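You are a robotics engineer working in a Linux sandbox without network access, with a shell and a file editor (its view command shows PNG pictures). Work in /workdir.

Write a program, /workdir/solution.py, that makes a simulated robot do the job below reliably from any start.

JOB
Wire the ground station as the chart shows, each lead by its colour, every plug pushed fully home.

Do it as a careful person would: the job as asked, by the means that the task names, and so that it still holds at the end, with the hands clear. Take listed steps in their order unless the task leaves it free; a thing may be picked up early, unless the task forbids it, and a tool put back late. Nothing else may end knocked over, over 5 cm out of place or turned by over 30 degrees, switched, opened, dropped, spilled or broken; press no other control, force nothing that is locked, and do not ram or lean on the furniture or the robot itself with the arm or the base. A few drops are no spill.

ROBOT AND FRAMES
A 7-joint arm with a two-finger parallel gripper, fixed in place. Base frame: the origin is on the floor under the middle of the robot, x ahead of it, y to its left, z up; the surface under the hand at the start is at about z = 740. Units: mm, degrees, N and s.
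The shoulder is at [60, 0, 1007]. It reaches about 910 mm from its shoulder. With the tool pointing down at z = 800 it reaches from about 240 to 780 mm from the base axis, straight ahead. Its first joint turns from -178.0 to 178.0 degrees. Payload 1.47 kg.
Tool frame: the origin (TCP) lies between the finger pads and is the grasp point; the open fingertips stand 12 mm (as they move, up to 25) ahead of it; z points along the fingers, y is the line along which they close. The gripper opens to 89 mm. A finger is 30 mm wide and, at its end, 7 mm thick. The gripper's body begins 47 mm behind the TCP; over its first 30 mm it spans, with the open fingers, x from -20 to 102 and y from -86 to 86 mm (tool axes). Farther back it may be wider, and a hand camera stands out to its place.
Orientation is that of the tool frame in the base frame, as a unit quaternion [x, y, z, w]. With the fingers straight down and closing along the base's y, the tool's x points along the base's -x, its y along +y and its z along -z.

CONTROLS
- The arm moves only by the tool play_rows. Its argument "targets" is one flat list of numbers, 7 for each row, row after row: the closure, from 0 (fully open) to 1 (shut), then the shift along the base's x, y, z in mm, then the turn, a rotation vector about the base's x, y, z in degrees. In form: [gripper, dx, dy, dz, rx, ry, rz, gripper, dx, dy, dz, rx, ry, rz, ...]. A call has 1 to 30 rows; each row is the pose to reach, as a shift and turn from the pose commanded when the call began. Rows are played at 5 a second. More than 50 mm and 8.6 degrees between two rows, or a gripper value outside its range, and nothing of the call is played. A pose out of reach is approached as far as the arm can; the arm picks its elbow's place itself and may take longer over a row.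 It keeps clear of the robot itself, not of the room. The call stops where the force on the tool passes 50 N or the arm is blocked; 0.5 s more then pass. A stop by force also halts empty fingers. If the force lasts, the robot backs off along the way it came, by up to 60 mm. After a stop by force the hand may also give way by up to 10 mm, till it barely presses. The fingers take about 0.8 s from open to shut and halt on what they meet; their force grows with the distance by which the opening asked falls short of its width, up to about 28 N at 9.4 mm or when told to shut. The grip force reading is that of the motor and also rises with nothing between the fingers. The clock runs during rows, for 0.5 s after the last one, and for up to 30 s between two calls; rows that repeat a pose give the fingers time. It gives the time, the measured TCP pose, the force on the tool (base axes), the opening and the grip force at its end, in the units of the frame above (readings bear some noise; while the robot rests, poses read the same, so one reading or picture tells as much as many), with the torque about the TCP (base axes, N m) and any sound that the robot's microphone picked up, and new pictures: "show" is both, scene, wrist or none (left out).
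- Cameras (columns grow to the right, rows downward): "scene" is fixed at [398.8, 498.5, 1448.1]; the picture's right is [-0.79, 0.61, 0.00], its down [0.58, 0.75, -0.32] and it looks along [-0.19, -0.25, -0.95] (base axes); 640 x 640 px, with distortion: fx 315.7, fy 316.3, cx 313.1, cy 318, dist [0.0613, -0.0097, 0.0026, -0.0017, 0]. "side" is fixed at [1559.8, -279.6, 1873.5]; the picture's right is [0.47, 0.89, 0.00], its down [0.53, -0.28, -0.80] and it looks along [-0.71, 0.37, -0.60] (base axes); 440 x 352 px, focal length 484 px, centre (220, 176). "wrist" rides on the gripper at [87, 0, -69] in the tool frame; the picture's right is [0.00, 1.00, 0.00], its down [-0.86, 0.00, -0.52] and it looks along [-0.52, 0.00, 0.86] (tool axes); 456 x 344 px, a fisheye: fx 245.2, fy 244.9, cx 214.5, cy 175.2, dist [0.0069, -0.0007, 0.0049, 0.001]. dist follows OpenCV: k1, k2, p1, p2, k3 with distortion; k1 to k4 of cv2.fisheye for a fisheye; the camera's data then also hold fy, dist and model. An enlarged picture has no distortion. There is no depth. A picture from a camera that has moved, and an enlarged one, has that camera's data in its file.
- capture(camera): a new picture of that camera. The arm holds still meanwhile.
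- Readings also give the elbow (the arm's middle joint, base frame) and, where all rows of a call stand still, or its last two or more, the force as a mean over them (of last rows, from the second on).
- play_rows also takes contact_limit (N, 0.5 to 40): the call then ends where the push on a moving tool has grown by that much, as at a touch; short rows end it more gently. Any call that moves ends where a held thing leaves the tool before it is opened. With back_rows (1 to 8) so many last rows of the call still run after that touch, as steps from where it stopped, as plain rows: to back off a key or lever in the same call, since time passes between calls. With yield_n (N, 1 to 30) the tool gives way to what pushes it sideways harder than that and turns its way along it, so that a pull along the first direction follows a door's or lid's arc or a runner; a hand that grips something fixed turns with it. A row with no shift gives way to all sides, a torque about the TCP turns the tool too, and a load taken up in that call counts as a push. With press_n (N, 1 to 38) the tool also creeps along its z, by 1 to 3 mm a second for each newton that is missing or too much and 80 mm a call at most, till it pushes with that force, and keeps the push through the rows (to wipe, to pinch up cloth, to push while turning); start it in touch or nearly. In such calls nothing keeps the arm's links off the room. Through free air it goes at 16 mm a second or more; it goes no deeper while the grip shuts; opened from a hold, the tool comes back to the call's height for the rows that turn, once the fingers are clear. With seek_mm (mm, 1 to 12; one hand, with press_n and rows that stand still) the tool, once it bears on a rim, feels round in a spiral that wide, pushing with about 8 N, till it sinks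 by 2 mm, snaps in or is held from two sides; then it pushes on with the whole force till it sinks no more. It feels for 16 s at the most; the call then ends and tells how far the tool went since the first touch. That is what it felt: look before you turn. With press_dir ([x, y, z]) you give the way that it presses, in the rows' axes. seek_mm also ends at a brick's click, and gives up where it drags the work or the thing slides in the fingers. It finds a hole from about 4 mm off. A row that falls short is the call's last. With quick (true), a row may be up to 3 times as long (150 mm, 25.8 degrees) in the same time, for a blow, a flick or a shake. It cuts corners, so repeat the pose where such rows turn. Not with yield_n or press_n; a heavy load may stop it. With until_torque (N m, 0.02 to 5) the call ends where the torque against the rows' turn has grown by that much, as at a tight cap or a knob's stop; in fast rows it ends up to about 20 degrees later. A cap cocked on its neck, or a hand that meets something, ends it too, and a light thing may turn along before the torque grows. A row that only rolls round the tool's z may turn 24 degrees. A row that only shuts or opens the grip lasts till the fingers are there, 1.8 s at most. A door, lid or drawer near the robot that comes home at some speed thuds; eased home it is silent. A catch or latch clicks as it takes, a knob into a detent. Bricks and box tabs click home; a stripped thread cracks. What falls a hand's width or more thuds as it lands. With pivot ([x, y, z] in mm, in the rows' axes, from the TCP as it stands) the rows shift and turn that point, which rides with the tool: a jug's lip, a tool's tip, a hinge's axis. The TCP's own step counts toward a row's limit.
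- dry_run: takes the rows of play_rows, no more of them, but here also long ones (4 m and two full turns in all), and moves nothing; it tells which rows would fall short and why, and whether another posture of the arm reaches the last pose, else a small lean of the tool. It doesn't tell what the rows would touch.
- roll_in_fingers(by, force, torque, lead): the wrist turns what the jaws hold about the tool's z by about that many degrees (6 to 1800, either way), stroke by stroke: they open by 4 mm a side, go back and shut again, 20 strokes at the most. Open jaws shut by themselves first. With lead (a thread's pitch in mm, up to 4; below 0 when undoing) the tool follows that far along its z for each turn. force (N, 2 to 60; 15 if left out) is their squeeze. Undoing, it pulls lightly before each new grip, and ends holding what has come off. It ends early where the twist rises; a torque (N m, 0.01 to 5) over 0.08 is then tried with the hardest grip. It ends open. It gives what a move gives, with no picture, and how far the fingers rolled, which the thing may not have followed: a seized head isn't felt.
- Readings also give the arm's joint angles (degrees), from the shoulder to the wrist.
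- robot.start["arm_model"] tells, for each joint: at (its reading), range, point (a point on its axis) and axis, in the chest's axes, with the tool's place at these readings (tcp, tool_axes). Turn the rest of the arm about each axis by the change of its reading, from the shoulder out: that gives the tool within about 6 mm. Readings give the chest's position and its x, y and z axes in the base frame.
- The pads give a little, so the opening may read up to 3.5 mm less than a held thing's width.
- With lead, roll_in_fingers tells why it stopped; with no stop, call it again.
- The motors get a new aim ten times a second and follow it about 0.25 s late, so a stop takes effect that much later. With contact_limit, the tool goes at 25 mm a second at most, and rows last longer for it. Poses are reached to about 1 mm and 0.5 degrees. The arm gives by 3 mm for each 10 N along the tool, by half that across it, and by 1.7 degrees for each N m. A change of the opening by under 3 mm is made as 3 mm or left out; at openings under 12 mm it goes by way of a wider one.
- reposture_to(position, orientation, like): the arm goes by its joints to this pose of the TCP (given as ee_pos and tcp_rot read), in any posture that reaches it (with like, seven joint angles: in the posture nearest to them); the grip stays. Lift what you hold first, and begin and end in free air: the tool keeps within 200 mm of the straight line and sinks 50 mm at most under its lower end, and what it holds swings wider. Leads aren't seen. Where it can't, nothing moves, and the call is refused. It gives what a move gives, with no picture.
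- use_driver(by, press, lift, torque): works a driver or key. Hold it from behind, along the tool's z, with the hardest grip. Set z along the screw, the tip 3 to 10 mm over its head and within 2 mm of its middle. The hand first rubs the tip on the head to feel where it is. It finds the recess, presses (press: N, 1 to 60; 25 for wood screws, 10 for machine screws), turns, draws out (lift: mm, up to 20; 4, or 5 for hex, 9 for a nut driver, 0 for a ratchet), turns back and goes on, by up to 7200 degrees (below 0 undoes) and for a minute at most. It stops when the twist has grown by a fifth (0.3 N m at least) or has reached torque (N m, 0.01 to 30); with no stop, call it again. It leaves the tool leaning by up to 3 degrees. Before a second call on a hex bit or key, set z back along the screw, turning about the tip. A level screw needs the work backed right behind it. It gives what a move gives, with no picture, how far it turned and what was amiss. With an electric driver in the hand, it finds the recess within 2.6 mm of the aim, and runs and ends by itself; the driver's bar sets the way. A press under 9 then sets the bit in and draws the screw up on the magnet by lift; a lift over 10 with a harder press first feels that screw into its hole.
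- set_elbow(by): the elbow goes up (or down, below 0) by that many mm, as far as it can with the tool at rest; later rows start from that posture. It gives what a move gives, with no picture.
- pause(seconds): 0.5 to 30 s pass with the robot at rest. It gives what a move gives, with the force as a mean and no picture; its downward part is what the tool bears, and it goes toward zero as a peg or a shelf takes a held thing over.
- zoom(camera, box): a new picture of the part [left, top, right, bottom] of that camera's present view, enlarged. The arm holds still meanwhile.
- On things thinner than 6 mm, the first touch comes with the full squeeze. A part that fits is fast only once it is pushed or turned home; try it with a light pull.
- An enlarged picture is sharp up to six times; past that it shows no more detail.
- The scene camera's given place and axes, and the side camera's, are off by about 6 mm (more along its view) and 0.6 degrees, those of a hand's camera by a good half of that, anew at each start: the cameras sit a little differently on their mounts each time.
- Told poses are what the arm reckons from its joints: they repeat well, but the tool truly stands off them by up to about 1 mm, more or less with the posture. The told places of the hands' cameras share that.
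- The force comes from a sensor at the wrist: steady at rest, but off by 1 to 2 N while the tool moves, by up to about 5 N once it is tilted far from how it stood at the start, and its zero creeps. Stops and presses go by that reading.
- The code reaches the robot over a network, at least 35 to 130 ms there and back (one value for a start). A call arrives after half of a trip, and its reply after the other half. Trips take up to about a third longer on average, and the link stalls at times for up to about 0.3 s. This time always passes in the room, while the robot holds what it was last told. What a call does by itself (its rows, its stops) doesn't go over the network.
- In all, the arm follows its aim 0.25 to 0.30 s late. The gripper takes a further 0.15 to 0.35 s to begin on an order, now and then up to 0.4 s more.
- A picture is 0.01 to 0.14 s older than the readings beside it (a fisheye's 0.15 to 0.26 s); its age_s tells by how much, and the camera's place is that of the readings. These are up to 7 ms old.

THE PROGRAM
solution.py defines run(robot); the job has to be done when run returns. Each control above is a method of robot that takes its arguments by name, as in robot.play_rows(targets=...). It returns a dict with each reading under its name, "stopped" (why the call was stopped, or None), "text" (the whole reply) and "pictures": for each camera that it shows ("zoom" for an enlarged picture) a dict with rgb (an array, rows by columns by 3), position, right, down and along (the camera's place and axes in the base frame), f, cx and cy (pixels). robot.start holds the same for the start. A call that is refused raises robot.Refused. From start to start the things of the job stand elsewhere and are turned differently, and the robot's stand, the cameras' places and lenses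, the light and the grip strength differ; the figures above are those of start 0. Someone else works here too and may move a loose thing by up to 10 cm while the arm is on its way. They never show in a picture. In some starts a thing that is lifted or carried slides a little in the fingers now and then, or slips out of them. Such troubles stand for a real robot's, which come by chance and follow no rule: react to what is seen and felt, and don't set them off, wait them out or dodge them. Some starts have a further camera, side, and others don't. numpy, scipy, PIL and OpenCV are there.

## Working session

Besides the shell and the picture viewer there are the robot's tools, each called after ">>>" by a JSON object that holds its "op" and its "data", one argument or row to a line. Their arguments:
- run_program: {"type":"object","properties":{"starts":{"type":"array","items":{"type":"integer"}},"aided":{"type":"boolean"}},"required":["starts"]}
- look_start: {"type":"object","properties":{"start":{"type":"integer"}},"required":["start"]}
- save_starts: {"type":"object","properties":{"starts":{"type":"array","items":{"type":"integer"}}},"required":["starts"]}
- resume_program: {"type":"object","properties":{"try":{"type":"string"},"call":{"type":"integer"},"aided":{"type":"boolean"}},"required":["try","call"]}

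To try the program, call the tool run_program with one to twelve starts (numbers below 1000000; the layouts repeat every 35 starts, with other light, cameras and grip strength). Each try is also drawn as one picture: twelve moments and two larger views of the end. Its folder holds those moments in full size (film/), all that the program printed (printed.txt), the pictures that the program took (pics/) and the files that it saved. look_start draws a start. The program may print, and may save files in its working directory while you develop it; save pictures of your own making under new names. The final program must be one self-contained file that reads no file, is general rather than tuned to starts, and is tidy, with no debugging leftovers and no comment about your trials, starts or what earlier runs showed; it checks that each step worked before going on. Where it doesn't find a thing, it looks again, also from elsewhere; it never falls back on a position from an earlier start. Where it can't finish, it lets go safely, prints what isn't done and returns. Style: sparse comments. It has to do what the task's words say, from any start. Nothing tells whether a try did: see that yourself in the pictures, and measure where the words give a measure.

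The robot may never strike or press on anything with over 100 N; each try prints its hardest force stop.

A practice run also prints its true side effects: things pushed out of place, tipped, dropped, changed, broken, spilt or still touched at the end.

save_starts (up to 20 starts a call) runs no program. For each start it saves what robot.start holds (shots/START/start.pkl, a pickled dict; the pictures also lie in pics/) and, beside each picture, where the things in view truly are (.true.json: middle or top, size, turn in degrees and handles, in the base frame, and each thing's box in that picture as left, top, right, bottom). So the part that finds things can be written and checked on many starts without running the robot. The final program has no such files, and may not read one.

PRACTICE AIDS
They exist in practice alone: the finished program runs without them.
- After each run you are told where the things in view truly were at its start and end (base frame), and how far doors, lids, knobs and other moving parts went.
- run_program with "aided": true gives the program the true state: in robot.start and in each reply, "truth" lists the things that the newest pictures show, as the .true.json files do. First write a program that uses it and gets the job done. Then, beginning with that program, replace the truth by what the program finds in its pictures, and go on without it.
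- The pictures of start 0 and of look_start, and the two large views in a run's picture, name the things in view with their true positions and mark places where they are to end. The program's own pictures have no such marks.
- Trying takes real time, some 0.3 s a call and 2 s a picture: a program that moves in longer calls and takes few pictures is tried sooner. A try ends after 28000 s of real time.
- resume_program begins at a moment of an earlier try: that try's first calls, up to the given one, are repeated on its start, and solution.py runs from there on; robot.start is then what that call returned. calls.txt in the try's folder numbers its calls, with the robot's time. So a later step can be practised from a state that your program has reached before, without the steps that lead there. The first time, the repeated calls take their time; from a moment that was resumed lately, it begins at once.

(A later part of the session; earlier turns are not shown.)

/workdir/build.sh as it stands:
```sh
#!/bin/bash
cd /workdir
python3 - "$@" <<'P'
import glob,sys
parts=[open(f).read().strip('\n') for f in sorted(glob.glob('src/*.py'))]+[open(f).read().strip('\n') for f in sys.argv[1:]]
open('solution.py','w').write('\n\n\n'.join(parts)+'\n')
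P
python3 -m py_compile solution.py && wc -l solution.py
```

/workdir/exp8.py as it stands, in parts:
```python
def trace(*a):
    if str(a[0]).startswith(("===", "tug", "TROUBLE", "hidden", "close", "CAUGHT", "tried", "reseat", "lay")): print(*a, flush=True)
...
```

```bash
cd /workdir && cat > solution.py <<'EOF'
def run(robot):
    s = robot.start
    print({k: s.get(k) for k in ("clock", "ee_pos", "wrist_force", "wrist_torque", "opening", "stopped")})
    print(s.get("text", "")[:400])
    robot.pause(seconds=0.5)
EOF
sed -n '/^class Arm/,/^class /p' tmp/final_073.py | head -230
```

```text
class Arm:
    """The robot's controls, in absolute poses."""

    def __init__(self, robot):
        self.robot, self.planner = robot, Planner(robot.start)
        self.closure, self.fix, self.snapped = 0.0, np.zeros(6), False
        self.note(robot.start)
        self.tare()
        self.lens = View(robot.start["pictures"]["wrist"])
        self.eye = (self.lens.place - self.p) @ self.R
        self.eye_axes = self.lens.axes @ self.R

    def note(self, reply):
        self.p = np.array(reply["ee_pos"], float)
        self.R = Rot.from_quat(reply["tcp_rot"]).as_matrix()
        self.q = np.array(reply["joint angles"], float)
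        self.opening, self.stopped = reply["opening"], reply["stopped"]
        self.force = np.array(reply.get("mean force", reply["wrist_force"]), float)
        self.torque = np.array(reply["wrist_torque"], float)
        self.snapped |= "snap" in str(reply.get("heard"))

    def tare(self):
        """Loads and snaps count from now on."""
        self.idle_force, self.idle_torque, self.snapped = self.force, self.torque, False

    @property
    def load(self):
        return self.force - self.idle_force

    def twist(self, point):
        """The load's moment about a point, in N m."""
        return self.torque - self.idle_torque + np.cross(self.p - point, self.load) / 1000

    def rows(self, p, R, step, rest):
        shift, spin = np.asarray(p, float) - self.p, Rot.from_matrix(R @ self.R.T).as_rotvec(degrees=True)
        n = int(np.clip(np.ceil(max(np.linalg.norm(shift) / step, np.linalg.norm(spin) / 7)), 1, MOST_ROWS - rest))
        return [float(x) for k in range(1, n + rest + 1)
                for x in (self.closure, *(shift * min(k, n) / n), *(spin * min(k, n) / n))]

    def line(self, p, R=None, step=20.0, rest=1, within=3.0, **options):
        """A straight move. Tells whether it ran to its end."""
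        self.note(self.robot.play_rows(targets=self.rows(p, self.R if R is None else R, step, rest), **options))
        return not self.stopped and np.linalg.norm(self.p - p) < within

    def nudge(self, shift, R=None):
        """A short step, after which the force is read at rest."""
        self.line(self.p + shift, R, rest=3)

    def relax(self):
        """Take the load off the tool, so that it stands where it is told to."""
        for _ in range(4):
            if np.linalg.norm(self.load) > 3:
                self.nudge(YIELD * self.load)

    def settle(self, p, R=None, **options):
        """A straight move, made good if it ends beside its goal."""
        return self.line(p, R, within=1.0, **options) or not self.stopped and self.line(p, R, **options)

    def reaches(self, *poses):
        """Whether straight moves would get through these poses. A dry run has to be given the steps between, too."""
        way = [(self.p, self.R), *poses]
        steps = waypoints(way, max(len(waypoints(way)) / (MOST_ROWS - len(poses)), 1))[1:]
        rows = [x for p, R in steps for x in self.rows(p, R, np.inf, 0)[-7:]]
        return (self.planner.line_cost(self.q[None], way)[0] < STUCK
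                and "fall short" not in self.robot.dry_run(targets=rows)["text"])

    def grip(self, opening, rest=2):
        self.closure = float(1 - opening / FULL_OPENING)
        self.line(self.p, rest=rest)

    def travel(self, p, R, goals=None):
        """Go through free air to a pose, in a posture of the planner's choice. A way that is left is planned anew."""
        goals, costs = self.planner.postures(p, R) if goals is None else goals
        refusals = 0
        for _ in range(6):
            route = self.planner.route(self.q, goals, costs) if len(goals) and refusals < 3 else []
            if not route:
                break
            *stops, goal = route
            try:
                if all(self.reposture(*self.planner.kin.forward(q)[2:], q) for q in stops):
                    self.reposture(p, R, goal)
                    return self.note(self.robot.pause(seconds=0.5))
            except self.robot.Refused:
                refusals += 1
                others = np.abs(goals - goal).max(1) > 20
                goals, costs = goals[others], costs[others]
        raise Trouble("no way to the pose")

    def reposture(self, p, R, like):
        """Tells whether the arm took the posture that was asked for."""
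        self.note(self.robot.reposture_to(position=[float(x) for x in p], like=like.tolist(),
                                          orientation=Rot.from_matrix(R).as_quat().tolist()))
        if self.stopped or np.linalg.norm(self.p - p) > 8:
            raise Trouble(self.stopped or "the arm fell short of its pose")
        return np.abs(self.q - like).max() < 12

    def pixels(self, points, p, R):
        """Where the hand's camera would see points with the tool at a pose."""
        return self.lens.pixels(((points - p) @ R - self.eye) @ self.eye_axes.T)

    def viewpoints(self, points, eye, heading):
        """Tool poses from which the hand's camera, at eye, sees the points clear of the fingers; the best first."""
        options, ranked = [], []
        width, station = self.lens.rgb.shape[1], self.planner.station
        for angles in itertools.product(range(0, 360, 15), range(-60, 61, 5), range(-30, 31, 15)):
            R = tool_axes(*angles)
            p = eye - R @ self.eye
            u, v = self.pixels(points, p, R).T
            if u.min() > 12 and u.max() < width - 30 and v.min() > 10 and v.max() < 190:
                off = 0 if heading is None else wrap(angles[0] - heading)
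                options.append(((off / 25) ** 2 + (angles[1] / 45) ** 2 + (angles[2] / 25) ** 2, p, R))
        for cost, p, R in sorted(options, key=lambda o: o[0]):
            if len(ranked) == 60:
                break
            hand = p + self.planner.hand @ R.T
            if hand[:, 2].min() > TABLE + 55 and (not station or station.distance(hand).min() > 30):
                goals, costs = self.planner.postures(p, R, 12)
                if len(goals):
                    ranked.append((cost + (costs + np.linalg.norm(goals - self.q, axis=1) / 130).min(), p, R))
        return [pose for _, *pose in sorted(ranked, key=lambda o: o[0])]

    def aim(self, points, eye, heading=None):
        """Bring the hand's camera to eye, or else nearer to where the arm is at ease, looking at the points."""
        at_ease = 430 * level(heading_of(eye)) + (TABLE + 480) * UP
        for share in (0, 0.15, 0.35):
            for pose in self.viewpoints(points, eye + share * (at_ease - eye), heading)[:6:2]:
                try:
                    return self.travel(*pose)
                except Trouble:
                    continue
        raise Trouble("no place to look from")

    def in_tool_frame(self, view):
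        right, down, along = self.eye_axes
        return View(dict(view.picture, position=self.eye, right=right, down=down, along=along), self.fix)

    def look(self, points=None):
        """A picture from the hand's camera, enlarged round the points if there are any."""
        if points is None:
            return View(self.robot.capture(camera="wrist")["pictures"]["wrist"], self.fix)
        uv, size = self.pixels(points, self.p, self.R), np.array(self.lens.rgb.shape[1::-1])
        half = np.maximum((uv.max(0) - uv.min(0)) / 2, 38)
        middle = np.clip((uv.max(0) + uv.min(0)) / 2, 38, size - 38)
        box = [*np.maximum(middle - half, 0), *np.minimum(middle + half, size)]
        return View(self.robot.zoom(camera="wrist", box=[int(x) for x in box])["pictures"]["zoom"], self.fix)


def spot_station(views):
    """A rough place of the station, from its blue receiver and green recorder; None if they don't show."""
    step, reach = 6.0, np.arange(-900, 900, 6.0)
    grid = sheet([0, 0, TABLE + 70], [1, 0, 0], [0, 1, 0], reach, reach)
    blue, green = np.zeros((2, *grid.shape[:2]), np.float32)
    for view in views:
        r, g, b = balanced(view.rgb).transpose(2, 0, 1)
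        top = np.maximum.reduce([r, g, b]) + 0.05
        blue += view.sample(ramp((b - np.maximum(1.3 * r, g)) / top, 0.12, 0.22), grid)
        green += view.sample(ramp((g - np.maximum(r, b)) / top, 0.08, 0.18), grid)
    kernel = sheet([0, 0, TABLE], [step, 0, 0], [0, step, 0], np.arange(-44, 45), np.arange(-44, 45))
    best, found = 0.35, None
    for facing in range(0, 360, 2):
        around, score = Station(0, 0, facing).local(kernel)[..., :2], grid @ level(facing) > 200
        for image, device in ((blue, "receiver"), (green, "recorder")):
            low, high = np.array(DEVICES[device])[:, :2]
            inside = ((around > low) & (around < high)).all(-1).astype(np.float32)
            share = cv2.filter2D(image, -1, inside / inside.sum(), borderType=cv2.BORDER_CONSTANT)
            score = score * np.sqrt(np.abs(share))
        if score.max() > best:
            best, found = score.max(), Station(*grid.reshape(-1, 3)[score.argmax(), :2], facing)
    return found


def ring_response(grey, radius, scale):
    """How much a thin bright ring stands out, all the way round, from a plain face at each pixel."""
    half = int((radius + 4.5) * scale)
    y, x = np.mgrid[-half:half + 1, -half:half + 1] / scale
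    r, angle = np.hypot(x, y), np.arctan2(y, x)

    def mean(image, weights):
        return cv2.filter2D(image, -1, (weights / weights.sum()).astype(np.float32))

    parts = []
    for a in np.arange(8) * np.pi / 4:
        sector = np.maximum(np.cos(angle - a) - 0.8, 0)
        ring, inner, outer = (mean(grey, sector * np.exp(-0.5 * ((r - radius - d) / 0.3) ** 2)) for d in (0, -1.1, 1.1))
        parts.append(ring - np.maximum(inner, outer) + 0.25 * (ring - inner))
    detail = (cv2.GaussianBlur(grey, (0, 0), 0.3 * scale) - cv2.GaussianBlur(grey, (0, 0), 0.7 * scale)) ** 2
    unrest = np.sqrt(np.abs(mean(detail, (r > radius + 2) & (r < radius + 4.5))))
    return np.sort(parts, 0)[:5].mean(0) / (unrest + 1)


def find_rings(view, station, sockets, slack):
    """Pixels of the rings of one device's sockets, sought within slack of where they are thought to be."""
    scale, xs = 5, np.array([SOCKETS[s][2] for s in sockets])
    pad = int(slack) + 14
    grid = station.base(sheet([xs[0], 0, SOCKET_HEIGHT], [1 / scale, 0, 0], [0, 0, -1 / scale],
                              np.arange(-pad * scale, (xs[-1] - xs[0] + pad) * scale),
                              np.arange(-pad * scale, pad * scale)))
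    grey = view.sample(cv2.GaussianBlur(view.rgb.astype(np.float32) @ np.float32([0.6, 0.2, 0.2]), (0, 0), 0.5), grid)
    maps = {av: ring_response(grey, 2.6 if av else 3.65, scale) for av in set(map(is_av, sockets))}
    loose = {av: ndimage.maximum_filter(np.sqrt(np.maximum(m, 0)), 13) for av, m in maps.items()}
    shifts = np.arange(-int(slack * scale), int(slack * scale) + 1)
    best = (-1.0,)
    for stretch in np.linspace(-slack, slack, 7) / 250 + 1:
        columns = np.round(((xs - xs.mean()) * stretch + xs.mean() - xs[0] + pad) * scale).astype(int)
        score = sum(loose[is_av(s)][np.ix_(shifts + pad * scale, shifts + c)] for s, c in zip(sockets, columns))
        score = ndimage.uniform_filter(score, 5)
        row, column = np.unravel_index(score.argmax(), score.shape)
        best = max(best, (score.max(), shifts[row] + pad * scale, tuple(columns + shifts[column])))
    found = {}
    for s, column in zip(sockets, best[2]):
        window = np.s_[best[1] - 10:best[1] + 11, column - 10:column + 11]
        response = maps[is_av(s)][window]
        if response.max() > 1.5:
            weight = np.maximum(response - 0.6 * response.max(), 0)
            found[s] = view.project((grid[window] * weight[..., None]).sum((0, 1)) / weight.sum())
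    return found


def fit_station(sightings, rough):
    """The station's place and the camera's mount that best explain the rings, with each ring's miss in mm."""
    def misses(x):
        station, out = Station(*x[:3]), []
        for picture, rings in sightings:
            view = View(picture, x[3:])
            for s, uv in rings.items():
                depth = (station.socket(s) - view.place) @ view.axes[2]
                out.append((view.project(station.socket(s)) - uv) / view.focal * depth)
        return np.array(out).reshape(-1, 2)
```

>>> {"op": "resume_program", "data": {
  "try": "073_start399",
  "call": 170
}}

```text
start 399: the program ran to its end; ended at 257 s after 1 calls; force stops 0; side effects: gs orange lead b is still touched; picture: runs/076_start399/film.png
truly, at the start (base frame, mm): red lead middle [204.0, 383.0, 745.0]; red plug middle [-31.0, 323.0, 746.0], turned 104.0 degrees; red plug middle [440.0, 441.0, 746.0], turned -79.0 degrees; yellow lead middle [388.0, 296.0, 743.0]; yellow plug middle [144.0, 311.0, 746.0], turned 87.0 degrees; yellow plug middle [633.0, 281.0, 746.0], turned -94.0 degrees; blue lead middle [260.0, 405.0, 743.0]; blue plug middle [26.0, 467.0, 746.0], turned 75.0 degrees; blue plug middle [498.0, 358.0, 746.0], turned -96.0 degrees; orange lead middle [447.0, 424.0, 743.0]; orange plug middle [206.0, 439.0, 746.0], turned 96.0 degrees; orange plug middle [689.0, 405.0, 746.0], turned -94.0 degrees; purple lead middle [367.0, 405.0, 744.0]; purple plug middle [122.0, 406.0, 746.0], turned 90.0 degrees; purple plug middle [612.0, 400.0, 746.0], turned -91.0 degrees
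truly, at the end (base frame, mm): red lead middle [204.0, 383.0, 745.0]; red plug middle [-31.0, 323.0, 746.0], turned 104.0 degrees; red plug middle [440.0, 441.0, 747.0], turned -78.0 degrees; yellow lead middle [256.0, 362.0, 757.0]; yellow plug middle [130.0, 477.0, 780.0], turned 0.0 degrees; yellow plug middle [384.0, 477.0, 780.0], turned 0.0 degrees; blue lead middle [260.0, 405.0, 743.0]; blue plug middle [26.0, 467.0, 746.0], turned 75.0 degrees; blue plug middle [498.0, 358.0, 746.0], turned -96.0 degrees; orange lead middle [422.0, 409.0, 756.0]; orange plug middle [203.0, 444.0, 746.0], turned 94.0 degrees; orange plug middle [561.0, 471.0, 783.0], turned -2.0 degrees; purple lead middle [367.0, 405.0, 744.0]; purple plug middle [122.0, 406.0, 746.0], turned 90.0 degrees; purple plug middle [612.0, 400.0, 746.0], turned -91.0 degrees
{'clock': 255.9, 'ee_pos': [560.2, 456.9, 807.6], 'wrist_force': [-3.8, -39.2, 3.6], 'wrist_torque': [-0.86, 0.06, 0.13], 'opening': 13.2, 'stopped': None}
clock: 255.9
ee_pos: [560.2, 456.9, 807.6]
tcp_rot: [0.683, 0.647, 0.245, -0.234]
wrist_force: [-3.8, -39.2, 3.6]
mean force: [-3.92, -39.36, 3.2]
wrist_torque: [-0.86, 0.06, 0.13]
opening: 13.2
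grasp_force: 27.5
joint angles: [-17.1, 74.5, 68.4, 95.9, -57.8, 30.1, -26.4]
elbow: [349.1, -38.1, 1066.0]
joints allow a turn about the tool's z of: [270.0, -150.0]
chest position: [-0.0, -0.8, 1007.1]
c
```

```bash
cd /workdir && cat > solution.py <<'EOF'
def run(robot):
    s = robot.start
    print({k: s.get(k) for k in ("clock", "ee_pos", "wrist_force", "wrist_torque", "opening", "stopped", "heard")})
    robot.pause(seconds=0.5)
EOF
```

```text
(no output)
```

>>> {"op": "resume_program", "data": {
  "try": "073_start399",
  "call": 171
}}

```text
start 399: the program ran to its end; ended at 258 s after 1 calls; force stops 1, the hardest at 50 N; side effects: gs orange lead b is still touched; picture: runs/077_start399/film.png
truly, at the start (base frame, mm): red lead middle [204.0, 383.0, 745.0]; red plug middle [-31.0, 323.0, 746.0], turned 104.0 degrees; red plug middle [440.0, 441.0, 746.0], turned -79.0 degrees; yellow lead middle [388.0, 296.0, 743.0]; yellow plug middle [144.0, 311.0, 746.0], turned 87.0 degrees; yellow plug middle [633.0, 281.0, 746.0], turned -94.0 degrees; blue lead middle [260.0, 405.0, 743.0]; blue plug middle [26.0, 467.0, 746.0], turned 75.0 degrees; blue plug middle [498.0, 358.0, 746.0], turned -96.0 degrees; orange lead middle [447.0, 424.0, 743.0]; orange plug middle [206.0, 439.0, 746.0], turned 96.0 degrees; orange plug middle [689.0, 405.0, 746.0], turned -94.0 degrees; purple lead middle [367.0, 405.0, 744.0]; purple plug middle [122.0, 406.0, 746.0], turned 90.0 degrees; purple plug middle [612.0, 400.0, 746.0], turned -91.0 degrees
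truly, at the end (base frame, mm): red lead middle [204.0, 383.0, 745.0]; red plug middle [-31.0, 323.0, 746.0], turned 104.0 degrees; red plug middle [440.0, 441.0, 747.0], turned -78.0 degrees; yellow lead middle [256.0, 362.0, 757.0]; yellow plug middle [130.0, 477.0, 780.0], turned 0.0 degrees; yellow plug middle [384.0, 477.0, 780.0], turned 0.0 degrees; blue lead middle [260.0, 405.0, 743.0]; blue plug middle [26.0, 467.0, 746.0], turned 75.0 degrees; blue plug middle [498.0, 358.0, 746.0], turned -96.0 degrees; orange lead middle [422.0, 409.0, 755.0]; orange plug middle [203.0, 444.0, 746.0], turned 94.0 degrees; orange plug middle [561.0, 471.0, 782.0], turned -2.0 degrees; purple lead middle [367.0, 405.0, 744.0]; purple plug middle [122.0, 406.0, 746.0], turned 90.0 degrees; purple plug middle [612.0, 400.0, 746.0], turned -91.0 degrees
{'clock': 256.8, 'ee_pos': [560.2, 460.4, 807.9], 'wrist_force': [0.0, 3.3, 1.9], 'wrist_torque': [0.31, -0.04, 0.0], 'opening': 12.7, 'stopped': 'stopped in row 2: the force on the tool passed its limit at 50 N (the readings are from after the stop); the commanded pose is now the measured one', 'heard': None}
```

>>> {"op": "resume_program", "data": {
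  "try": "073_start398",
  "call": 656
}}

```text
start 398: the program ran to its end; ended at 986 s after 1 calls; force stops 1, the hardest at 50 N; side effects: gs orange lead b is still touched; picture: runs/078_start398/film.png
truly, at the start (base frame, mm): red lead middle [248.0, 339.0, 743.0]; red plug middle [6.0, 338.0, 746.0], turned 90.0 degrees; red plug middle [491.0, 340.0, 746.0], turned -90.0 degrees; yellow lead middle [334.0, 365.0, 743.0]; yellow plug middle [89.0, 356.0, 746.0], turned 92.0 degrees; yellow plug middle [579.0, 374.0, 746.0], turned -88.0 degrees; blue lead middle [175.0, 508.0, 743.0]; blue plug middle [-68.0, 514.0, 746.0], turned 89.0 degrees; blue plug middle [418.0, 503.0, 746.0], turned -91.0 degrees; orange lead middle [426.0, 471.0, 743.0]; orange plug middle [185.0, 445.0, 746.0], turned 96.0 degrees; orange plug middle [668.0, 497.0, 746.0], turned -84.0 degrees; purple lead middle [243.0, 466.0, 743.0]; purple plug middle [0.0, 434.0, 746.0], turned 97.0 degrees; purple plug middle [486.0, 497.0, 746.0], turned -83.0 degrees
truly, at the end (base frame, mm): red lead middle [120.0, 403.0, 757.0]; red plug middle [30.0, 525.0, 780.0], turned 0.0 degrees; red plug middle [210.0, 525.0, 780.0], turned 0.0 degrees; yellow lead middle [243.0, 433.0, 761.0]; yellow plug middle [80.0, 527.0, 780.0], turned 1.0 degrees; yellow plug middle [334.0, 527.0, 780.0], turned 0.0 degrees; blue lead middle [267.0, 408.0, 755.0]; blue plug middle [162.0, 525.0, 780.0], turned -2.0 degrees; blue plug middle [382.0, 525.0, 780.0], turned 0.0 degrees; orange lead middle [398.0, 414.0, 758.0]; orange plug middle [258.0, 525.0, 780.0], turned 0.0 degrees; orange plug middle [512.0, 525.0, 780.0], turned 0.0 degrees; purple lead middle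 [455.0, 418.0, 758.0]; purple plug middle [430.0, 527.0, 780.0], turned -1.0 degrees; purple plug middle [562.0, 527.0, 780.0], turned 0.0 degrees
{'clock': 985.0, 'ee_pos': [511.3, 511.4, 801.5], 'wrist_force': [-1.1, -0.3, 0.8], 'wrist_torque': [-0.07, -0.09, 0.05], 'opening': 13.3, 'stopped': 'stopped in row 3: the force on the tool passed its limit at 50 N (the readings are from after the stop); the commanded pose is now the measured one', 'heard': None}
```

```bash
cd /workdir && cp tmp/final_073.py solution.py && md5sum solution.py
```

```text
7a07131ffe2b4746afe73b0d7c2b6892  solution.py
```

```bash
cd /workdir && cat debug.py | head -120; ls runs | tail -30; cat rs.py | head -40
```

```text
import pickle as _pk, time as _time
_LOG = []
_ARM = [None]
_OUT = open('trace.txt', 'w')
def _plain(x):
    return round(float(x), 2) if isinstance(x, (float, np.floating)) else tuple(map(_plain, x)) if isinstance(x, tuple) else x
def _say(*a):
    print(*map(_plain, a), file=_OUT, flush=True)
def trace(*a):
    _say('.', *a)
def keep(tag, **kw):
    kw = {k: ({a: b for a, b in vars(v).items() if a in ('centre', 'axes', 'colour', 'place')} if isinstance(v, (View, Plug)) else v) for k, v in kw.items()}
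    _LOG.append((tag, kw))
def _state():
    s = _ARM[0].planner.station
    return s and (*s.origin[:2], s.facing, set(s.filled))
class _Spy:
    def __init__(s, r): s._r = r; s.start = r.start; s.Refused = r.Refused; s.n = 0; s.clock = 0
    def __getattr__(s, name):
        f = getattr(s._r, name)
        def call(**kw):
            try: rep = f(**kw)
            except s._r.Refused as e:
                _say('   refused', name, str(e)[:80], np.round(kw.get('position', [])), np.round(kw.get('like', []))); raise
            s.n += 1; s.clock = rep.get('clock', s.clock)
            st = _ARM[0].planner.station
            where = rep.get('ee_pos') and (st.local(np.array(rep['ee_pos'])).round(1) if st else rep['ee_pos'])
            if name == 'reposture_to': _say('   #%d %.0fs rp' % (s.n, s.clock), where, np.round(rep['joint angles']).astype(int), 'dq %.0f' % np.abs(np.array(rep['joint angles']) - kw['like']).max(), np.round(kw['like']) if np.abs(np.array(rep['joint angles']) - kw['like']).max() > 12 else '', rep['stopped'] or '', rep.get('heard', ''))
            if name == 'play_rows': _say('   #%d %.0fs rows' % (s.n, s.clock), where, rep.get('mean force', rep['wrist_force']), rep['opening'], np.round(rep['joint angles']).astype(int), (rep['stopped'] or '').replace('the force on the tool ','').replace('changed by as much as was asked','touch').split(';')[0][:60], rep.get('heard', ''))
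            if rep.get('heard') and 'snap' not in rep['heard']: _say('. HEARD', s.n, rep['heard'])
            if name == 'dry_run' and 'short' in rep['text']: _say('   dry', rep['text'][:200].replace('\n', ' '))
            if name in ('capture', 'zoom'):
                a = _ARM[0]
                _say('   #%d pic' % s.n)
                (s.n < 25 or len(a.planner.station.filled) == 10 or name == 'zoom' and a.p[2] < 990) and keep('pic', n=s.n, pic=list(rep['pictures'].values())[0], p=a.p, R=a.R, fix=a.fix, opening=a.opening, station=_state())
            return rep
        return call
_init = Arm.__init__
def _spy_init(self, robot):
    _ARM[0] = self; _init(self, robot)
Arm.__init__ = _spy_init
_overlook = Job.overlook
def _spy_overlook(self, stands):
    wide, enlarged = _overlook(self, stands)
    if len(stands) > 1: self.views = wide + enlarged
    return wide, enlarged
Job.overlook = _spy_overlook
_survey = Job.survey
def _spy_survey(self):
    plugs = _survey(self)
    trace('survey #%d' % self.arm.robot.n, sorted(self.station.filled), len(plugs))
    keep('survey', n=self.arm.robot.n, pics=[v.picture for v in self.views[:2]], fix=self.arm.fix, station=_state(), plugs=[(p.colour, p.centre, p.heading) for p in plugs])
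    return plugs
Job.survey = _spy_survey
_run = run
def run(robot):
    t = _time.time(); c = _time.process_time()
    np.set_printoptions(precision=1, suppress=True, linewidth=200)
    spy = _Spy(robot)
    try: _run(spy)
    finally:
        _pk.dump(_LOG, open('log.pkl', 'wb'))
        _say('. real %.0f s, cpu %.0f s, sim %.0f s' % (_time.time() - t, _time.process_time() - c, spy.clock))
065_start318
066_start155
067_start318
068_start349
068_start350
068_start353
068_start357
068_start366
068_start367
069_start353
070_start353
071_start353
072_start353
073_start388
073_start394
073_start395
073_start396
073_start397
073_start398
073_start399
073_start400
073_start401
073_start402
073_start403
073_start404
074_start398
075_start399
076_start399
077_start399
078_start398
import sys,re,glob
# one line per round
for run in sys.argv[1:]:
    out=[];cur=None
    for l in open(run+'/trace.txt'):
        if not l.startswith('.'): continue
        l=l[2:].strip()
        if l.startswith('survey'): n=l.split()[1]
        if l.startswith('=== next'): cur=[n,l[9:]]; out.append(cur); continue
        if cur is None: continue
        if l.startswith('option'): continue
        if l.startswith('close'):
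            m=re.search(r"\(\((.*?)\), ([\d.]+), 'clutter', ([\d.]+)",l); cur.append('(%s) c%s/%s'%(m.group(1).replace(' ',''),m.group(2),m.group(3)) if m else 'nograsp')
        elif l.startswith('tug plan'): cur.append('notug' if 'None' in l else 'tug'+re.sub(r'array|\s|\.\d','',l[8:]))
        elif l.startswith('tug ended'): cur.append('TUG'+('!' if 'stopped' in l else ''))
        elif l.startswith('touch'): cur.append('t'+l[6:])
        elif l.startswith('opening'): cur.append('o'+l[8:])
        elif l.startswith('tried'): cur.append('IN' if l.split()[7]!='0' else 'x')
        elif l.startswith('lay down'): cur.append('laid'+re.sub(r'\s+',',',re.sub(r'\.\d*','',l[12:])))
        elif l.startswith('TROUBLE'): cur.append('!'+l[8:].replace('the ','')[:28])
        elif l.startswith(('CAUGHT','reseat','NOT AT','missing','no way',"hover p",'real','MAKE','HEARD')): cur.append(l[:34] if l[0] in 'rC' else l[:9])
    print('==',run,len(out))
    for c in out:
        if c[-1]!='IN' or 'x' in c or len(c)>7: print(' '.join(c))
```

```bash
cd /workdir && cat > tmp/creeps.py <<'EOF'
import glob,re,numpy as np
pat=re.compile(r"#(\d+) (\d+)s rows \[(.*?)\] \[(.*?)\] ([\d.]+) \[.*?\](.*)")
peaks=[];incs=[];stops=[]
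files=sorted(glob.glob('runs/0[4-7]*/trace.txt'))
for f in files:
    rows=[]
    for l in open(f):
        m=pat.search(l)
        if m:
            p=np.array(m.group(3).split(),float);F=np.array(m.group(4).split(','),float)
            rows.append((int(m.group(1)),p,F,float(m.group(5)),m.group(6)))
    for i,r in enumerate(rows):
        if 'snap' in r[4] and i>2:
            peaks.append((np.linalg.norm(rows[i-1][2]),np.linalg.norm(r[2]),round(r[1][0]),f,r[0]))
        if i and 'limit' in r[4] and '50' in r[4]: stops.append((f,r[0],np.linalg.norm(rows[i-1][2]).round(1),r[1]))
        if i and r[0]==rows[i-1][0]+1 and np.linalg.norm(rows[i-1][2])>12 and np.linalg.norm(r[2])>np.linalg.norm(rows[i-1][2])+1 and 'snap' not in r[4] and np.linalg.norm(r[1]-rows[i-1][1])<5:
            incs.append((np.linalg.norm(rows[i-1][2]),np.linalg.norm(r[2])-np.linalg.norm(rows[i-1][2]),r[1][1]-rows[i-1][1][1]))
print(len(files),'traces',len(peaks),'snaps')
P=np.array([p[:3] for p in peaks]);I=np.array(incs)
print('force before the snapping step',np.percentile(P[:,0],[0,10,50,75,90,97,99,100]).round(1))
print('force after it',np.percentile(P[:,1],[0,10,50,75,90,97,99,100]).round(1))
for lo in range(12,48,6):
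    s=(I[:,0]>=lo)&(I[:,0]<lo+6)
    if s.any(): print(lo,s.sum(),np.percentile(I[s,1],[0,10,50,90,100]).round(1),np.percentile(I[s,2],[10,50,90]).round(1))
for p in sorted(peaks,key=lambda p:-p[0])[:14]: print(np.round(p[:3],1),p[3:])
for s in stops: print(s)
EOF
python3 tmp/creeps.py; grep -n "^YIELD\|^TURN_YIELD\|YIELD =" tmp/final_073.py
```

```text
473:YIELD, TURN_YIELD = 0.35, 8.0  # mm for each N, degrees for each N mTraceback (most recent call last):
  File "/workdir/tmp/creeps.py", line 10, in <module>
    p=np.array(m.group(3).split(),float);F=np.array(m.group(4).split(','),float)
ValueError: could not convert string to float: '392.9,'
```

```bash
cd /workdir && sed -i "s/m.group(3).split()/m.group(3).replace(',',' ').split()/" tmp/creeps.py && python3 tmp/creeps.py
```

```text
18 traces 93 snaps
force before the snapping step [ 7.6  8.9 14.2 18.6 20.8 22.4 22.6 23.2]
force after it [ 6.6  9.6 13.8 16.5 17.7 19.  20.  21.1]
12 158 [1.4 2.6 4.4 6.4 8.2] [-0.1  0.4  0.9]
18 55 [1.1 2.9 5.1 7.  8.9] [-0.3  0.   0.4]
24 6 [2.3 2.7 4.1 5.5 5.9] [-0.2 -0.1  0. ]
[ 23.2  19.  302. ] ('runs/068_start349/trace.txt', 213)
[ 22.5  21.1 124. ] ('runs/041_start210/trace.txt', 195)
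[ 22.5  19.9 172. ] ('runs/068_start349/trace.txt', 647)
[ 22.4  18.2 351. ] ('runs/068_start349/trace.txt', 376)
[22.2 17.8  0. ] ('runs/068_start353/trace.txt', 372)
[  21.5   16.3 -179. ] ('runs/068_start350/trace.txt', 68)
[ 21.2  16.7 -48. ] ('runs/060_start318/trace.txt', 44)
[ 20.9  17.7 172. ] ('runs/068_start353/trace.txt', 553)
[ 20.8  17.4 -48. ] ('runs/062_start318/trace.txt', 117)
[ 20.8  18.  353. ] ('runs/041_start237/trace.txt', 377)
[ 20.7  16.  220. ] ('runs/068_start357/trace.txt', 296)
[ 20.4  16.5 -48. ] ('runs/063_start318/trace.txt', 109)
[ 20.1  18.  302. ] ('runs/068_start353/trace.txt', 423)
[ 20.1  17.4 -48. ] ('runs/056_start318/trace.txt', 674)
('runs/068_start353/trace.txt', 277, np.float64(1.0), array([-66.2, -79.2,  33.5]))
```

```bash
cd /workdir && ./build.sh debug.py && wc -l solution.py
```

```text
1954 solution.py
1954 solution.py
```

>>> {"op": "run_program", "data": {
  "starts": [398,399]
}}

```text
start 398: the program ran to its end; ended at 1224 s after 780 calls; force stops 0; side effects: none; picture: runs/079_start398/film.png
truly, at the start (base frame, mm): red lead middle [248.0, 339.0, 743.0]; red plug middle [6.0, 338.0, 746.0], turned 90.0 degrees; red plug middle [491.0, 340.0, 746.0], turned -90.0 degrees; yellow lead middle [334.0, 365.0, 743.0]; yellow plug middle [89.0, 356.0, 746.0], turned 92.0 degrees; yellow plug middle [579.0, 374.0, 746.0], turned -88.0 degrees; blue lead middle [175.0, 508.0, 743.0]; blue plug middle [-68.0, 514.0, 746.0], turned 89.0 degrees; blue plug middle [418.0, 503.0, 746.0], turned -91.0 degrees; orange lead middle [426.0, 471.0, 743.0]; orange plug middle [185.0, 445.0, 746.0], turned 96.0 degrees; orange plug middle [668.0, 497.0, 746.0], turned -84.0 degrees; purple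 lead middle [243.0, 466.0, 743.0]; purple plug middle [0.0, 434.0, 746.0], turned 97.0 degrees; purple plug middle [486.0, 497.0, 746.0], turned -83.0 degrees
truly, at the end (base frame, mm): red lead middle [160.0, 414.0, 760.0]; red plug middle [31.0, 524.0, 780.0], turned 3.0 degrees; red plug middle [210.0, 525.0, 780.0], turned 0.0 degrees; yellow lead middle [230.0, 431.0, 754.0]; yellow plug middle [80.0, 527.0, 780.0], turned 0.0 degrees; yellow plug middle [334.0, 527.0, 780.0], turned 0.0 degrees; blue lead middle [219.0, 438.0, 761.0]; blue plug middle [162.0, 524.0, 780.0], turned -1.0 degrees; blue plug middle [382.0, 525.0, 780.0], turned 0.0 degrees; orange lead middle [388.0, 413.0, 756.0]; orange plug middle [258.0, 525.0, 780.0], turned 0.0 degrees; orange plug middle [512.0, 524.0, 780.0], turned 0.0 degrees; purple lead middle [446.0, 428.0, 756.0]; purple plug middle [430.0, 527.0, 780.0], turned -1.0 degrees; purple plug middle [562.0, 527.0, 780.0], turned 0.0 degrees
All leads are plugged in as the chart shows.

start 399: the program ran to its end; ended at 852 s after 568 calls; force stops 0; side effects: none; picture: runs/079_start399/film.png
truly, at the start (base frame, mm): red lead middle [204.0, 383.0, 745.0]; red plug middle [-31.0, 323.0, 746.0], turned 104.0 degrees; red plug middle [440.0, 441.0, 746.0], turned -79.0 degrees; yellow lead middle [388.0, 296.0, 743.0]; yellow plug middle [144.0, 311.0, 746.0], turned 87.0 degrees; yellow plug middle [633.0, 281.0, 746.0], turned -94.0 degrees; blue lead middle [260.0, 405.0, 743.0]; blue plug middle [26.0, 467.0, 746.0], turned 75.0 degrees; blue plug middle [498.0, 358.0, 746.0], turned -96.0 degrees; orange lead middle [447.0, 424.0, 743.0]; orange plug middle [206.0, 439.0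, 746.0], turned 96.0 degrees; orange plug middle [689.0, 405.0, 746.0], turned -94.0 degrees; purple lead middle [367.0, 405.0, 744.0]; purple plug middle [122.0, 406.0, 746.0], turned 90.0 degrees; purple plug middle [612.0, 400.0, 746.0], turned -91.0 degrees
truly, at the end (base frame, mm): red lead middle [194.0, 361.0, 760.0]; red plug middle [80.0, 475.0, 780.0], turned 0.0 degrees; red plug middle [261.0, 474.0, 780.0], turned 3.0 degrees; yellow lead middle [264.0, 364.0, 758.0]; yellow plug middle [130.0, 477.0, 780.0], turned 0.0 degrees; yellow plug middle [384.0, 477.0, 780.0], turned 0.0 degrees; blue lead middle [340.0, 362.0, 755.0]; blue plug middle [212.0, 475.0, 780.0], turned 0.0 degrees; blue plug middle [432.0, 475.0, 780.0], turned 1.0 degrees; orange lead middle [445.0, 375.0, 759.0]; orange plug middle [308.0, 475.0, 780.0], turned 0.0 degrees; orange plug middle [562.0, 475.0, 780.0], turned 1.0 degrees; purple lead middle [481.0, 396.0, 761.0]; purple plug middle [480.0, 477.0, 780.0], turned 0.0 degrees; purple plug middle [612.0, 477.0, 780.0], turned 0.0 degrees
All leads are plugged in as the chart shows.
```

```bash
cd /workdir && cp tmp/final_073.py solution.py && ls runs | tail -3
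```

```text
078_start398
079_start398
079_start399
```

```bash
cd /workdir && python3 rs.py runs/079_start398 runs/079_start399 | cut -c1-230; python3 tmp/creeps.py | head -12; sed -n '/#15[5-9] /,/#185 /p' runs/079_start399/trace.txt | cut -c1-150 | head -45
```

```text
== runs/079_start398 18
#485 blue 6 (0,14,-24,22,0) c10.4/0.58 tug(11,10,([-73,-55]),([-99,-149])) t-0.06 o2.0 TUG!
#519 blue 6 (0,14,-24,22,0) c10.3/0.58 tug(15,10,([-68.,-59]),([-105,-145])) t4.01 o13.9 !plug didn't come up
#548 blue 6 (0,20,36,-17,0) c15.0/0.98 tug(17,0,([-136,-73]),([-14,-58])) t3.86 o2.0 TUG!
#583 blue 6 (0,20,-12,22,0) c11.9/0.87 tug(12,0,([-74,-63]),([-132,-90.])) t0.26 o3.2 TUG!
#617 blue 6 (0,-14,180,22,0) c6.9/0.04 tug(9,20,([85,-39]),([-58,-81])) t0.85 o13.6 !plug didn't come up
#644 blue 6 (0,14,0,22,0) c7.2/0.22 tug(9,10,([-22,-58]),([-143,-108])) t-0.12 o1.5 TUG!
#674 blue 6 (10,8,0,12,0) c5.3/0.0 tug(2,0,([-10,-85]),([-114.,-37])) !cable can't be taken there
#691 blue 6 (10,8,0,12,0) c5.3/0.0 tug(2,0,([-38.,-94.]),([-115,-32])) t0.16 o3.2 TUG!
#723 blue 6 (10,0,0,0,0) c0.0/0.0 t0.38 o12.8 IN real 2104 s, cpu 90 s, sim 1224 s
== runs/079_start399 11
#479 blue 2 (0,-14,0,22,0) c6.8/0.0 tug(2,0,([-92,-77]),([148,-59])) t0.26 o3.2 TUG
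#510 blue 2 (10,0,0,0,0) c0.0/0.0 t0.08 o12.7 IN real 1522 s, cpu 47 s, sim 852 s
20 traces 113 snaps
force before the snapping step [ 6.6  8.9 14.6 18.6 20.8 22.5 22.6 23.2]
force after it [ 6.6  9.2 14.  16.7 18.  19.3 20.9 23. ]
12 193 [1.3 2.6 4.2 6.3 8.2] [-0.1  0.4  1. ]
18 72 [1.1 2.7 5.  7.  8.9] [-0.2  0.   0.4]
24 6 [2.3 2.7 4.1 5.5 5.9] [-0.2 -0.1  0. ]
[ 23.2  19.  302. ] ('runs/068_start349/trace.txt', 213)
[ 22.6  23.  302. ] ('runs/079_start398/trace.txt', 416)
[ 22.5  21.1 124. ] ('runs/041_start210/trace.txt', 195)
[ 22.5  19.9 172. ] ('runs/068_start349/trace.txt', 647)
[ 22.4  18.2 351. ] ('runs/068_start349/trace.txt', 376)
[22.2 17.8  0. ] ('runs/068_start353/trace.txt', 372)
   #155 230s rows [349.9 -78.9 112.7] [0.2, -0.3, -0.4] 13.2 [ 11  39  18 105 -63 -10  38]  
. carry miss 1.67
   #156 232s rows [301.6 -73.5 112.2] [0.3, -0.2, 0.4] 13.2 [-29  76  76 103 -53  32 -37]  
. carry miss 0.48
   #157 233s rows [301.7 -72.8  97.1] [0.1, 0.0, -0.1] 13.2 [-28  77  74 103 -54  30 -36]  
. carry miss 0.74
   #158 pic
. hold [1.1 0.2 1.5] [-0.1  0.1 -0.1  0.1] raw [1.  1.2 1.  1.3]
   #159 235s rows [302.5 -54.   68.5] [-0.3, 0.0, 0.0] 13.2 [-23  78  71 100 -54  28 -36]  
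   #160 237s rows [302.3 -47.2  63.8] [-0.31, -0.03, -0.16] 13.2 [-22  79  70  99 -55  27 -36]  
   #161 239s rows [301.9 -40.3  63.5] [-0.6, -0.6, -0.3] 13.2 [-21  79  70  98 -55  27 -36] stopped in row 6: touch 
. push left 6.8 [-0.3 -0.6 -0.1] [ 2. -3. -1.] [ -0.1 -21.8   0.7] [0.1 0.  0.1]
   #162 241s rows [301.9 -40.2  63.6] [-1.23, -3.2, 0.47] 13.2 [-21  79  70  98 -55  27 -36]  
. push left 6.8 [-0.9 -3.2  0.6] [-0. -2. -3.] [ -0.  -21.8   0.8] [ 0. -0. -0.]
   #163 242s rows [302.  -39.1  63.6] [-1.9, -5.61, 1.15] 13.2 [-21  79  70  98 -54  27 -36]  
. push left 5.7 [-1.6 -5.6  1.3] [-2. -2. -2.] [  0.  -20.7   0.7] [-0.1  0.  -0. ]
   #164 243s rows [302.1 -37.9  64.1] [-2.27, -9.13, 0.79] 13.2 [-20  78  70  97 -54  28 -35]  
. push left 4.7 [-2.  -9.1  1. ] [ 1. -2. -2.] [  0.1 -19.7   1.1] [-0.6  0.2 -0.1]
   #165 245s rows [302.  -36.7  64.2] [-2.89, -13.45, 1.58] 13.2 [-20  78  70  97 -54  28 -35]  
. push left 3.6 [ -2.6 -13.4   1.7] [ 1. -0.  1.] [  0.  -18.6   1.1] [-0.8  0.1 -0.1]
   #166 246s rows [302.  -36.2  64.5] [-3.19, -16.17, 2.14] 12.7 [-20  78  70  97 -54  28 -35]  
. push left 3.2 [ -2.9 -16.1   2.3] [ 1. -5. -6.] [  0.1 -18.2   1.3] [-1.   0.  -0.2]
   #167 248s rows [301.5 -33.3  64. ] [-1.51, -15.27, 1.02] 12.7 [-19  78  69  97 -55  26 -33]  snap
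. push left 0.2 [ -1.2 -15.2   1.2] [-3.  2.  2.] [ -0.1 -15.2   0.9] [-0.8  0.1 -1.1]
   #168 249s rows [301.6 -32.   64.1] [-2.9, -19.34, 1.06] 12.7 [-19  78  69  97 -55  27 -34]  
. firm left -1.0 [ -2.6 -19.3   1.2]
   #169 250s rows [301.9 -31.8  64.3] [-3.27, -24.56, 2.32] 13.2 [-18  77  69  96 -54  27 -34]  
. firm left -1.1 [ -2.9 -24.5   2.5]
   #170 252s rows [301.6 -32.2  63.8] [4.98, -5.19, -4.17] 13.2 [-19  78  69  97 -55  26 -34]  
   #171 253s rows [301.7 -32.2  63.7] [4.29, -2.85, -3.51] 13.2 [-19  78  69  97 -55  26 -34]  
   #172 255s rows [301.9 -32.3  63.6] [2.33, -2.85, -2.24] 13.2 [-19  78  69  97 -54  26 -35]  
   #173 256s rows [302.  -32.3  63.6] [1.0, -3.29, -0.89] 13.2 [-19  78  69  97 -54  27 -35]  
. tried 0 0 left -1.1 force 0 1 [0.  1.1 0.8]
. origin [259.1 490.3 740. ]
   #174 258s rows [299.8 -31.2  64.7] [0.14, -0.99, -0.22] 21.9 [-19  79  69  97 -54  26 -35]  
   #175 259s rows [299.9 -38.4  88.6] [-0.7, -0.2, 0.1] 21.9 [-22  76  72  99 -53  28 -35]  
   #176 267s rows [299.8 -39.  250.5] [0.0, -0.5, 0.0] 21.9 [-25  66  86  96 -44  42 -32]  
   #177 268s rp [ 290.3 -187.1  270.1] [-24  24  61  96  -9  64 -53] dq 1   
   #179 pic
   #180 pic
   #181 pic
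   #182 273s rp [-150.5 -186.9  270.3] [ 66 -48  10 152  13  61 -21] dq 1   
   #184 pic
   #185 pic
```

```bash
cd /workdir && sed -n '/def all_home/,/^    def [a-z_]*(self, [a-z]/p' solution.py | head -80; grep -n "reseat" runs/079_start39*/trace.txt
```

```text
    def all_home(self):
        """The last check. A plug that stands out from the row of the others is pushed home."""
        outs = self.inspect(range(len(SOCKETS)))
        if len(outs) < len(SOCKETS):
            return False
        x = np.array([SOCKETS[s][2] for s in outs])
        slope, offset, *_ = stats.theilslopes(list(outs.values()), x, method="joint")
        row = np.minimum(offset + slope * x, 1.5)
        doubtful = [s for s, out in outs.items()
                    if s not in self.snap_forces or out > row[s] + 0.6 and s not in self.felt_home]
        for socket in doubtful:
            self.reseat(socket, outs[socket])
        return not doubtful

    def neighbours(self, plug):
```

```bash
cd /workdir && cat > solution.py <<'EOF'
def run(robot):
    s = robot.start
    print({k: s.get(k) for k in ("clock", "ee_pos", "wrist_force", "mean force", "wrist_torque", "opening", "heard")})
    robot.pause(seconds=0.5)
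EOF
grep -o "orange plug middle[^;]*" runs/073_start398/*.txt | head
```

```text
(no output)
```

>>> {"op": "resume_program", "data": {
  "try": "073_start398",
  "call": 655
}}

```text
start 398: the program ran to its end; ended at 985 s after 1 calls; force stops 0; side effects: gs orange lead b is still touched; picture: runs/080_start398/film.png
truly, at the start (base frame, mm): red lead middle [248.0, 339.0, 743.0]; red plug middle [6.0, 338.0, 746.0], turned 90.0 degrees; red plug middle [491.0, 340.0, 746.0], turned -90.0 degrees; yellow lead middle [334.0, 365.0, 743.0]; yellow plug middle [89.0, 356.0, 746.0], turned 92.0 degrees; yellow plug middle [579.0, 374.0, 746.0], turned -88.0 degrees; blue lead middle [175.0, 508.0, 743.0]; blue plug middle [-68.0, 514.0, 746.0], turned 89.0 degrees; blue plug middle [418.0, 503.0, 746.0], turned -91.0 degrees; orange lead middle [426.0, 471.0, 743.0]; orange plug middle [185.0, 445.0, 746.0], turned 96.0 degrees; orange plug middle [668.0, 497.0, 746.0], turned -84.0 degrees; purple lead middle [243.0, 466.0, 743.0]; purple plug middle [0.0, 434.0, 746.0], turned 97.0 degrees; purple plug middle [486.0, 497.0, 746.0], turned -83.0 degrees
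truly, at the end (base frame, mm): red lead middle [120.0, 403.0, 757.0]; red plug middle [30.0, 525.0, 780.0], turned 0.0 degrees; red plug middle [210.0, 525.0, 780.0], turned 0.0 degrees; yellow lead middle [243.0, 433.0, 761.0]; yellow plug middle [80.0, 527.0, 780.0], turned 1.0 degrees; yellow plug middle [334.0, 527.0, 780.0], turned 0.0 degrees; blue lead middle [267.0, 408.0, 755.0]; blue plug middle [162.0, 525.0, 780.0], turned -2.0 degrees; blue plug middle [382.0, 525.0, 780.0], turned 0.0 degrees; orange lead middle [398.0, 414.0, 758.0]; orange plug middle [258.0, 525.0, 780.0], turned 0.0 degrees; orange plug middle [512.0, 525.0, 780.0], turned 0.0 degrees; purple lead middle [455.0, 418.0, 758.0]; purple plug middle [430.0, 527.0, 780.0], turned -1.0 degrees; purple plug middle [562.0, 527.0, 780.0], turned 0.0 degrees
{'clock': 984.0, 'ee_pos': [511.6, 507.9, 801.1], 'wrist_force': [-2.7, -36.2, -0.3], 'mean force': [-2.76, -36.26, -0.07], 'wrist_torque': [-0.83, 0.04, 0.14], 'opening': 13.3, 'heard': None}
```

>>> {"op": "resume_program", "data": {
  "try": "073_start398",
  "call": 657
}}

```text
start 398: the program ran to its end; ended at 987 s after 1 calls; force stops 1, the hardest at 50 N; side effects: gs orange lead b is still touched; picture: runs/081_start398/film.png
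truly, at the start (base frame, mm): red lead middle [248.0, 339.0, 743.0]; red plug middle [6.0, 338.0, 746.0], turned 90.0 degrees; red plug middle [491.0, 340.0, 746.0], turned -90.0 degrees; yellow lead middle [334.0, 365.0, 743.0]; yellow plug middle [89.0, 356.0, 746.0], turned 92.0 degrees; yellow plug middle [579.0, 374.0, 746.0], turned -88.0 degrees; blue lead middle [175.0, 508.0, 743.0]; blue plug middle [-68.0, 514.0, 746.0], turned 89.0 degrees; blue plug middle [418.0, 503.0, 746.0], turned -91.0 degrees; orange lead middle [426.0, 471.0, 743.0]; orange plug middle [185.0, 445.0, 746.0], turned 96.0 degrees; orange plug middle [668.0, 497.0, 746.0], turned -84.0 degrees; purple lead middle [243.0, 466.0, 743.0]; purple plug middle [0.0, 434.0, 746.0], turned 97.0 degrees; purple plug middle [486.0, 497.0, 746.0], turned -83.0 degrees
truly, at the end (base frame, mm): red lead middle [120.0, 403.0, 757.0]; red plug middle [30.0, 525.0, 780.0], turned 0.0 degrees; red plug middle [210.0, 525.0, 780.0], turned 0.0 degrees; yellow lead middle [243.0, 433.0, 761.0]; yellow plug middle [80.0, 527.0, 780.0], turned 1.0 degrees; yellow plug middle [334.0, 527.0, 780.0], turned 0.0 degrees; blue lead middle [267.0, 408.0, 755.0]; blue plug middle [162.0, 525.0, 780.0], turned -2.0 degrees; blue plug middle [382.0, 525.0, 780.0], turned 0.0 degrees; orange lead middle [398.0, 408.0, 758.0]; orange plug middle [258.0, 525.0, 780.0], turned 0.0 degrees; orange plug middle [510.0, 508.0, 783.0], turned -1.0 degrees; purple lead middle [454.0, 416.0, 760.0]; purple plug middle [430.0, 527.0, 780.0], turned -1.0 degrees; purple plug middle [562.0, 527.0, 780.0], turned 0.0 degrees
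{'clock': 986.4, 'ee_pos': [509.6, 494.9, 805.1], 'wrist_force': [-0.2, 1.4, 0.0], 'mean force': [0.5, 2.69, -0.78], 'wrist_torque': [-0.15, -0.02, -0.04], 'opening': 13.3, 'heard': 'pop'}
```

```bash
cd /workdir && cp tmp/final_073.py solution.py
```

```text
(no output)
```

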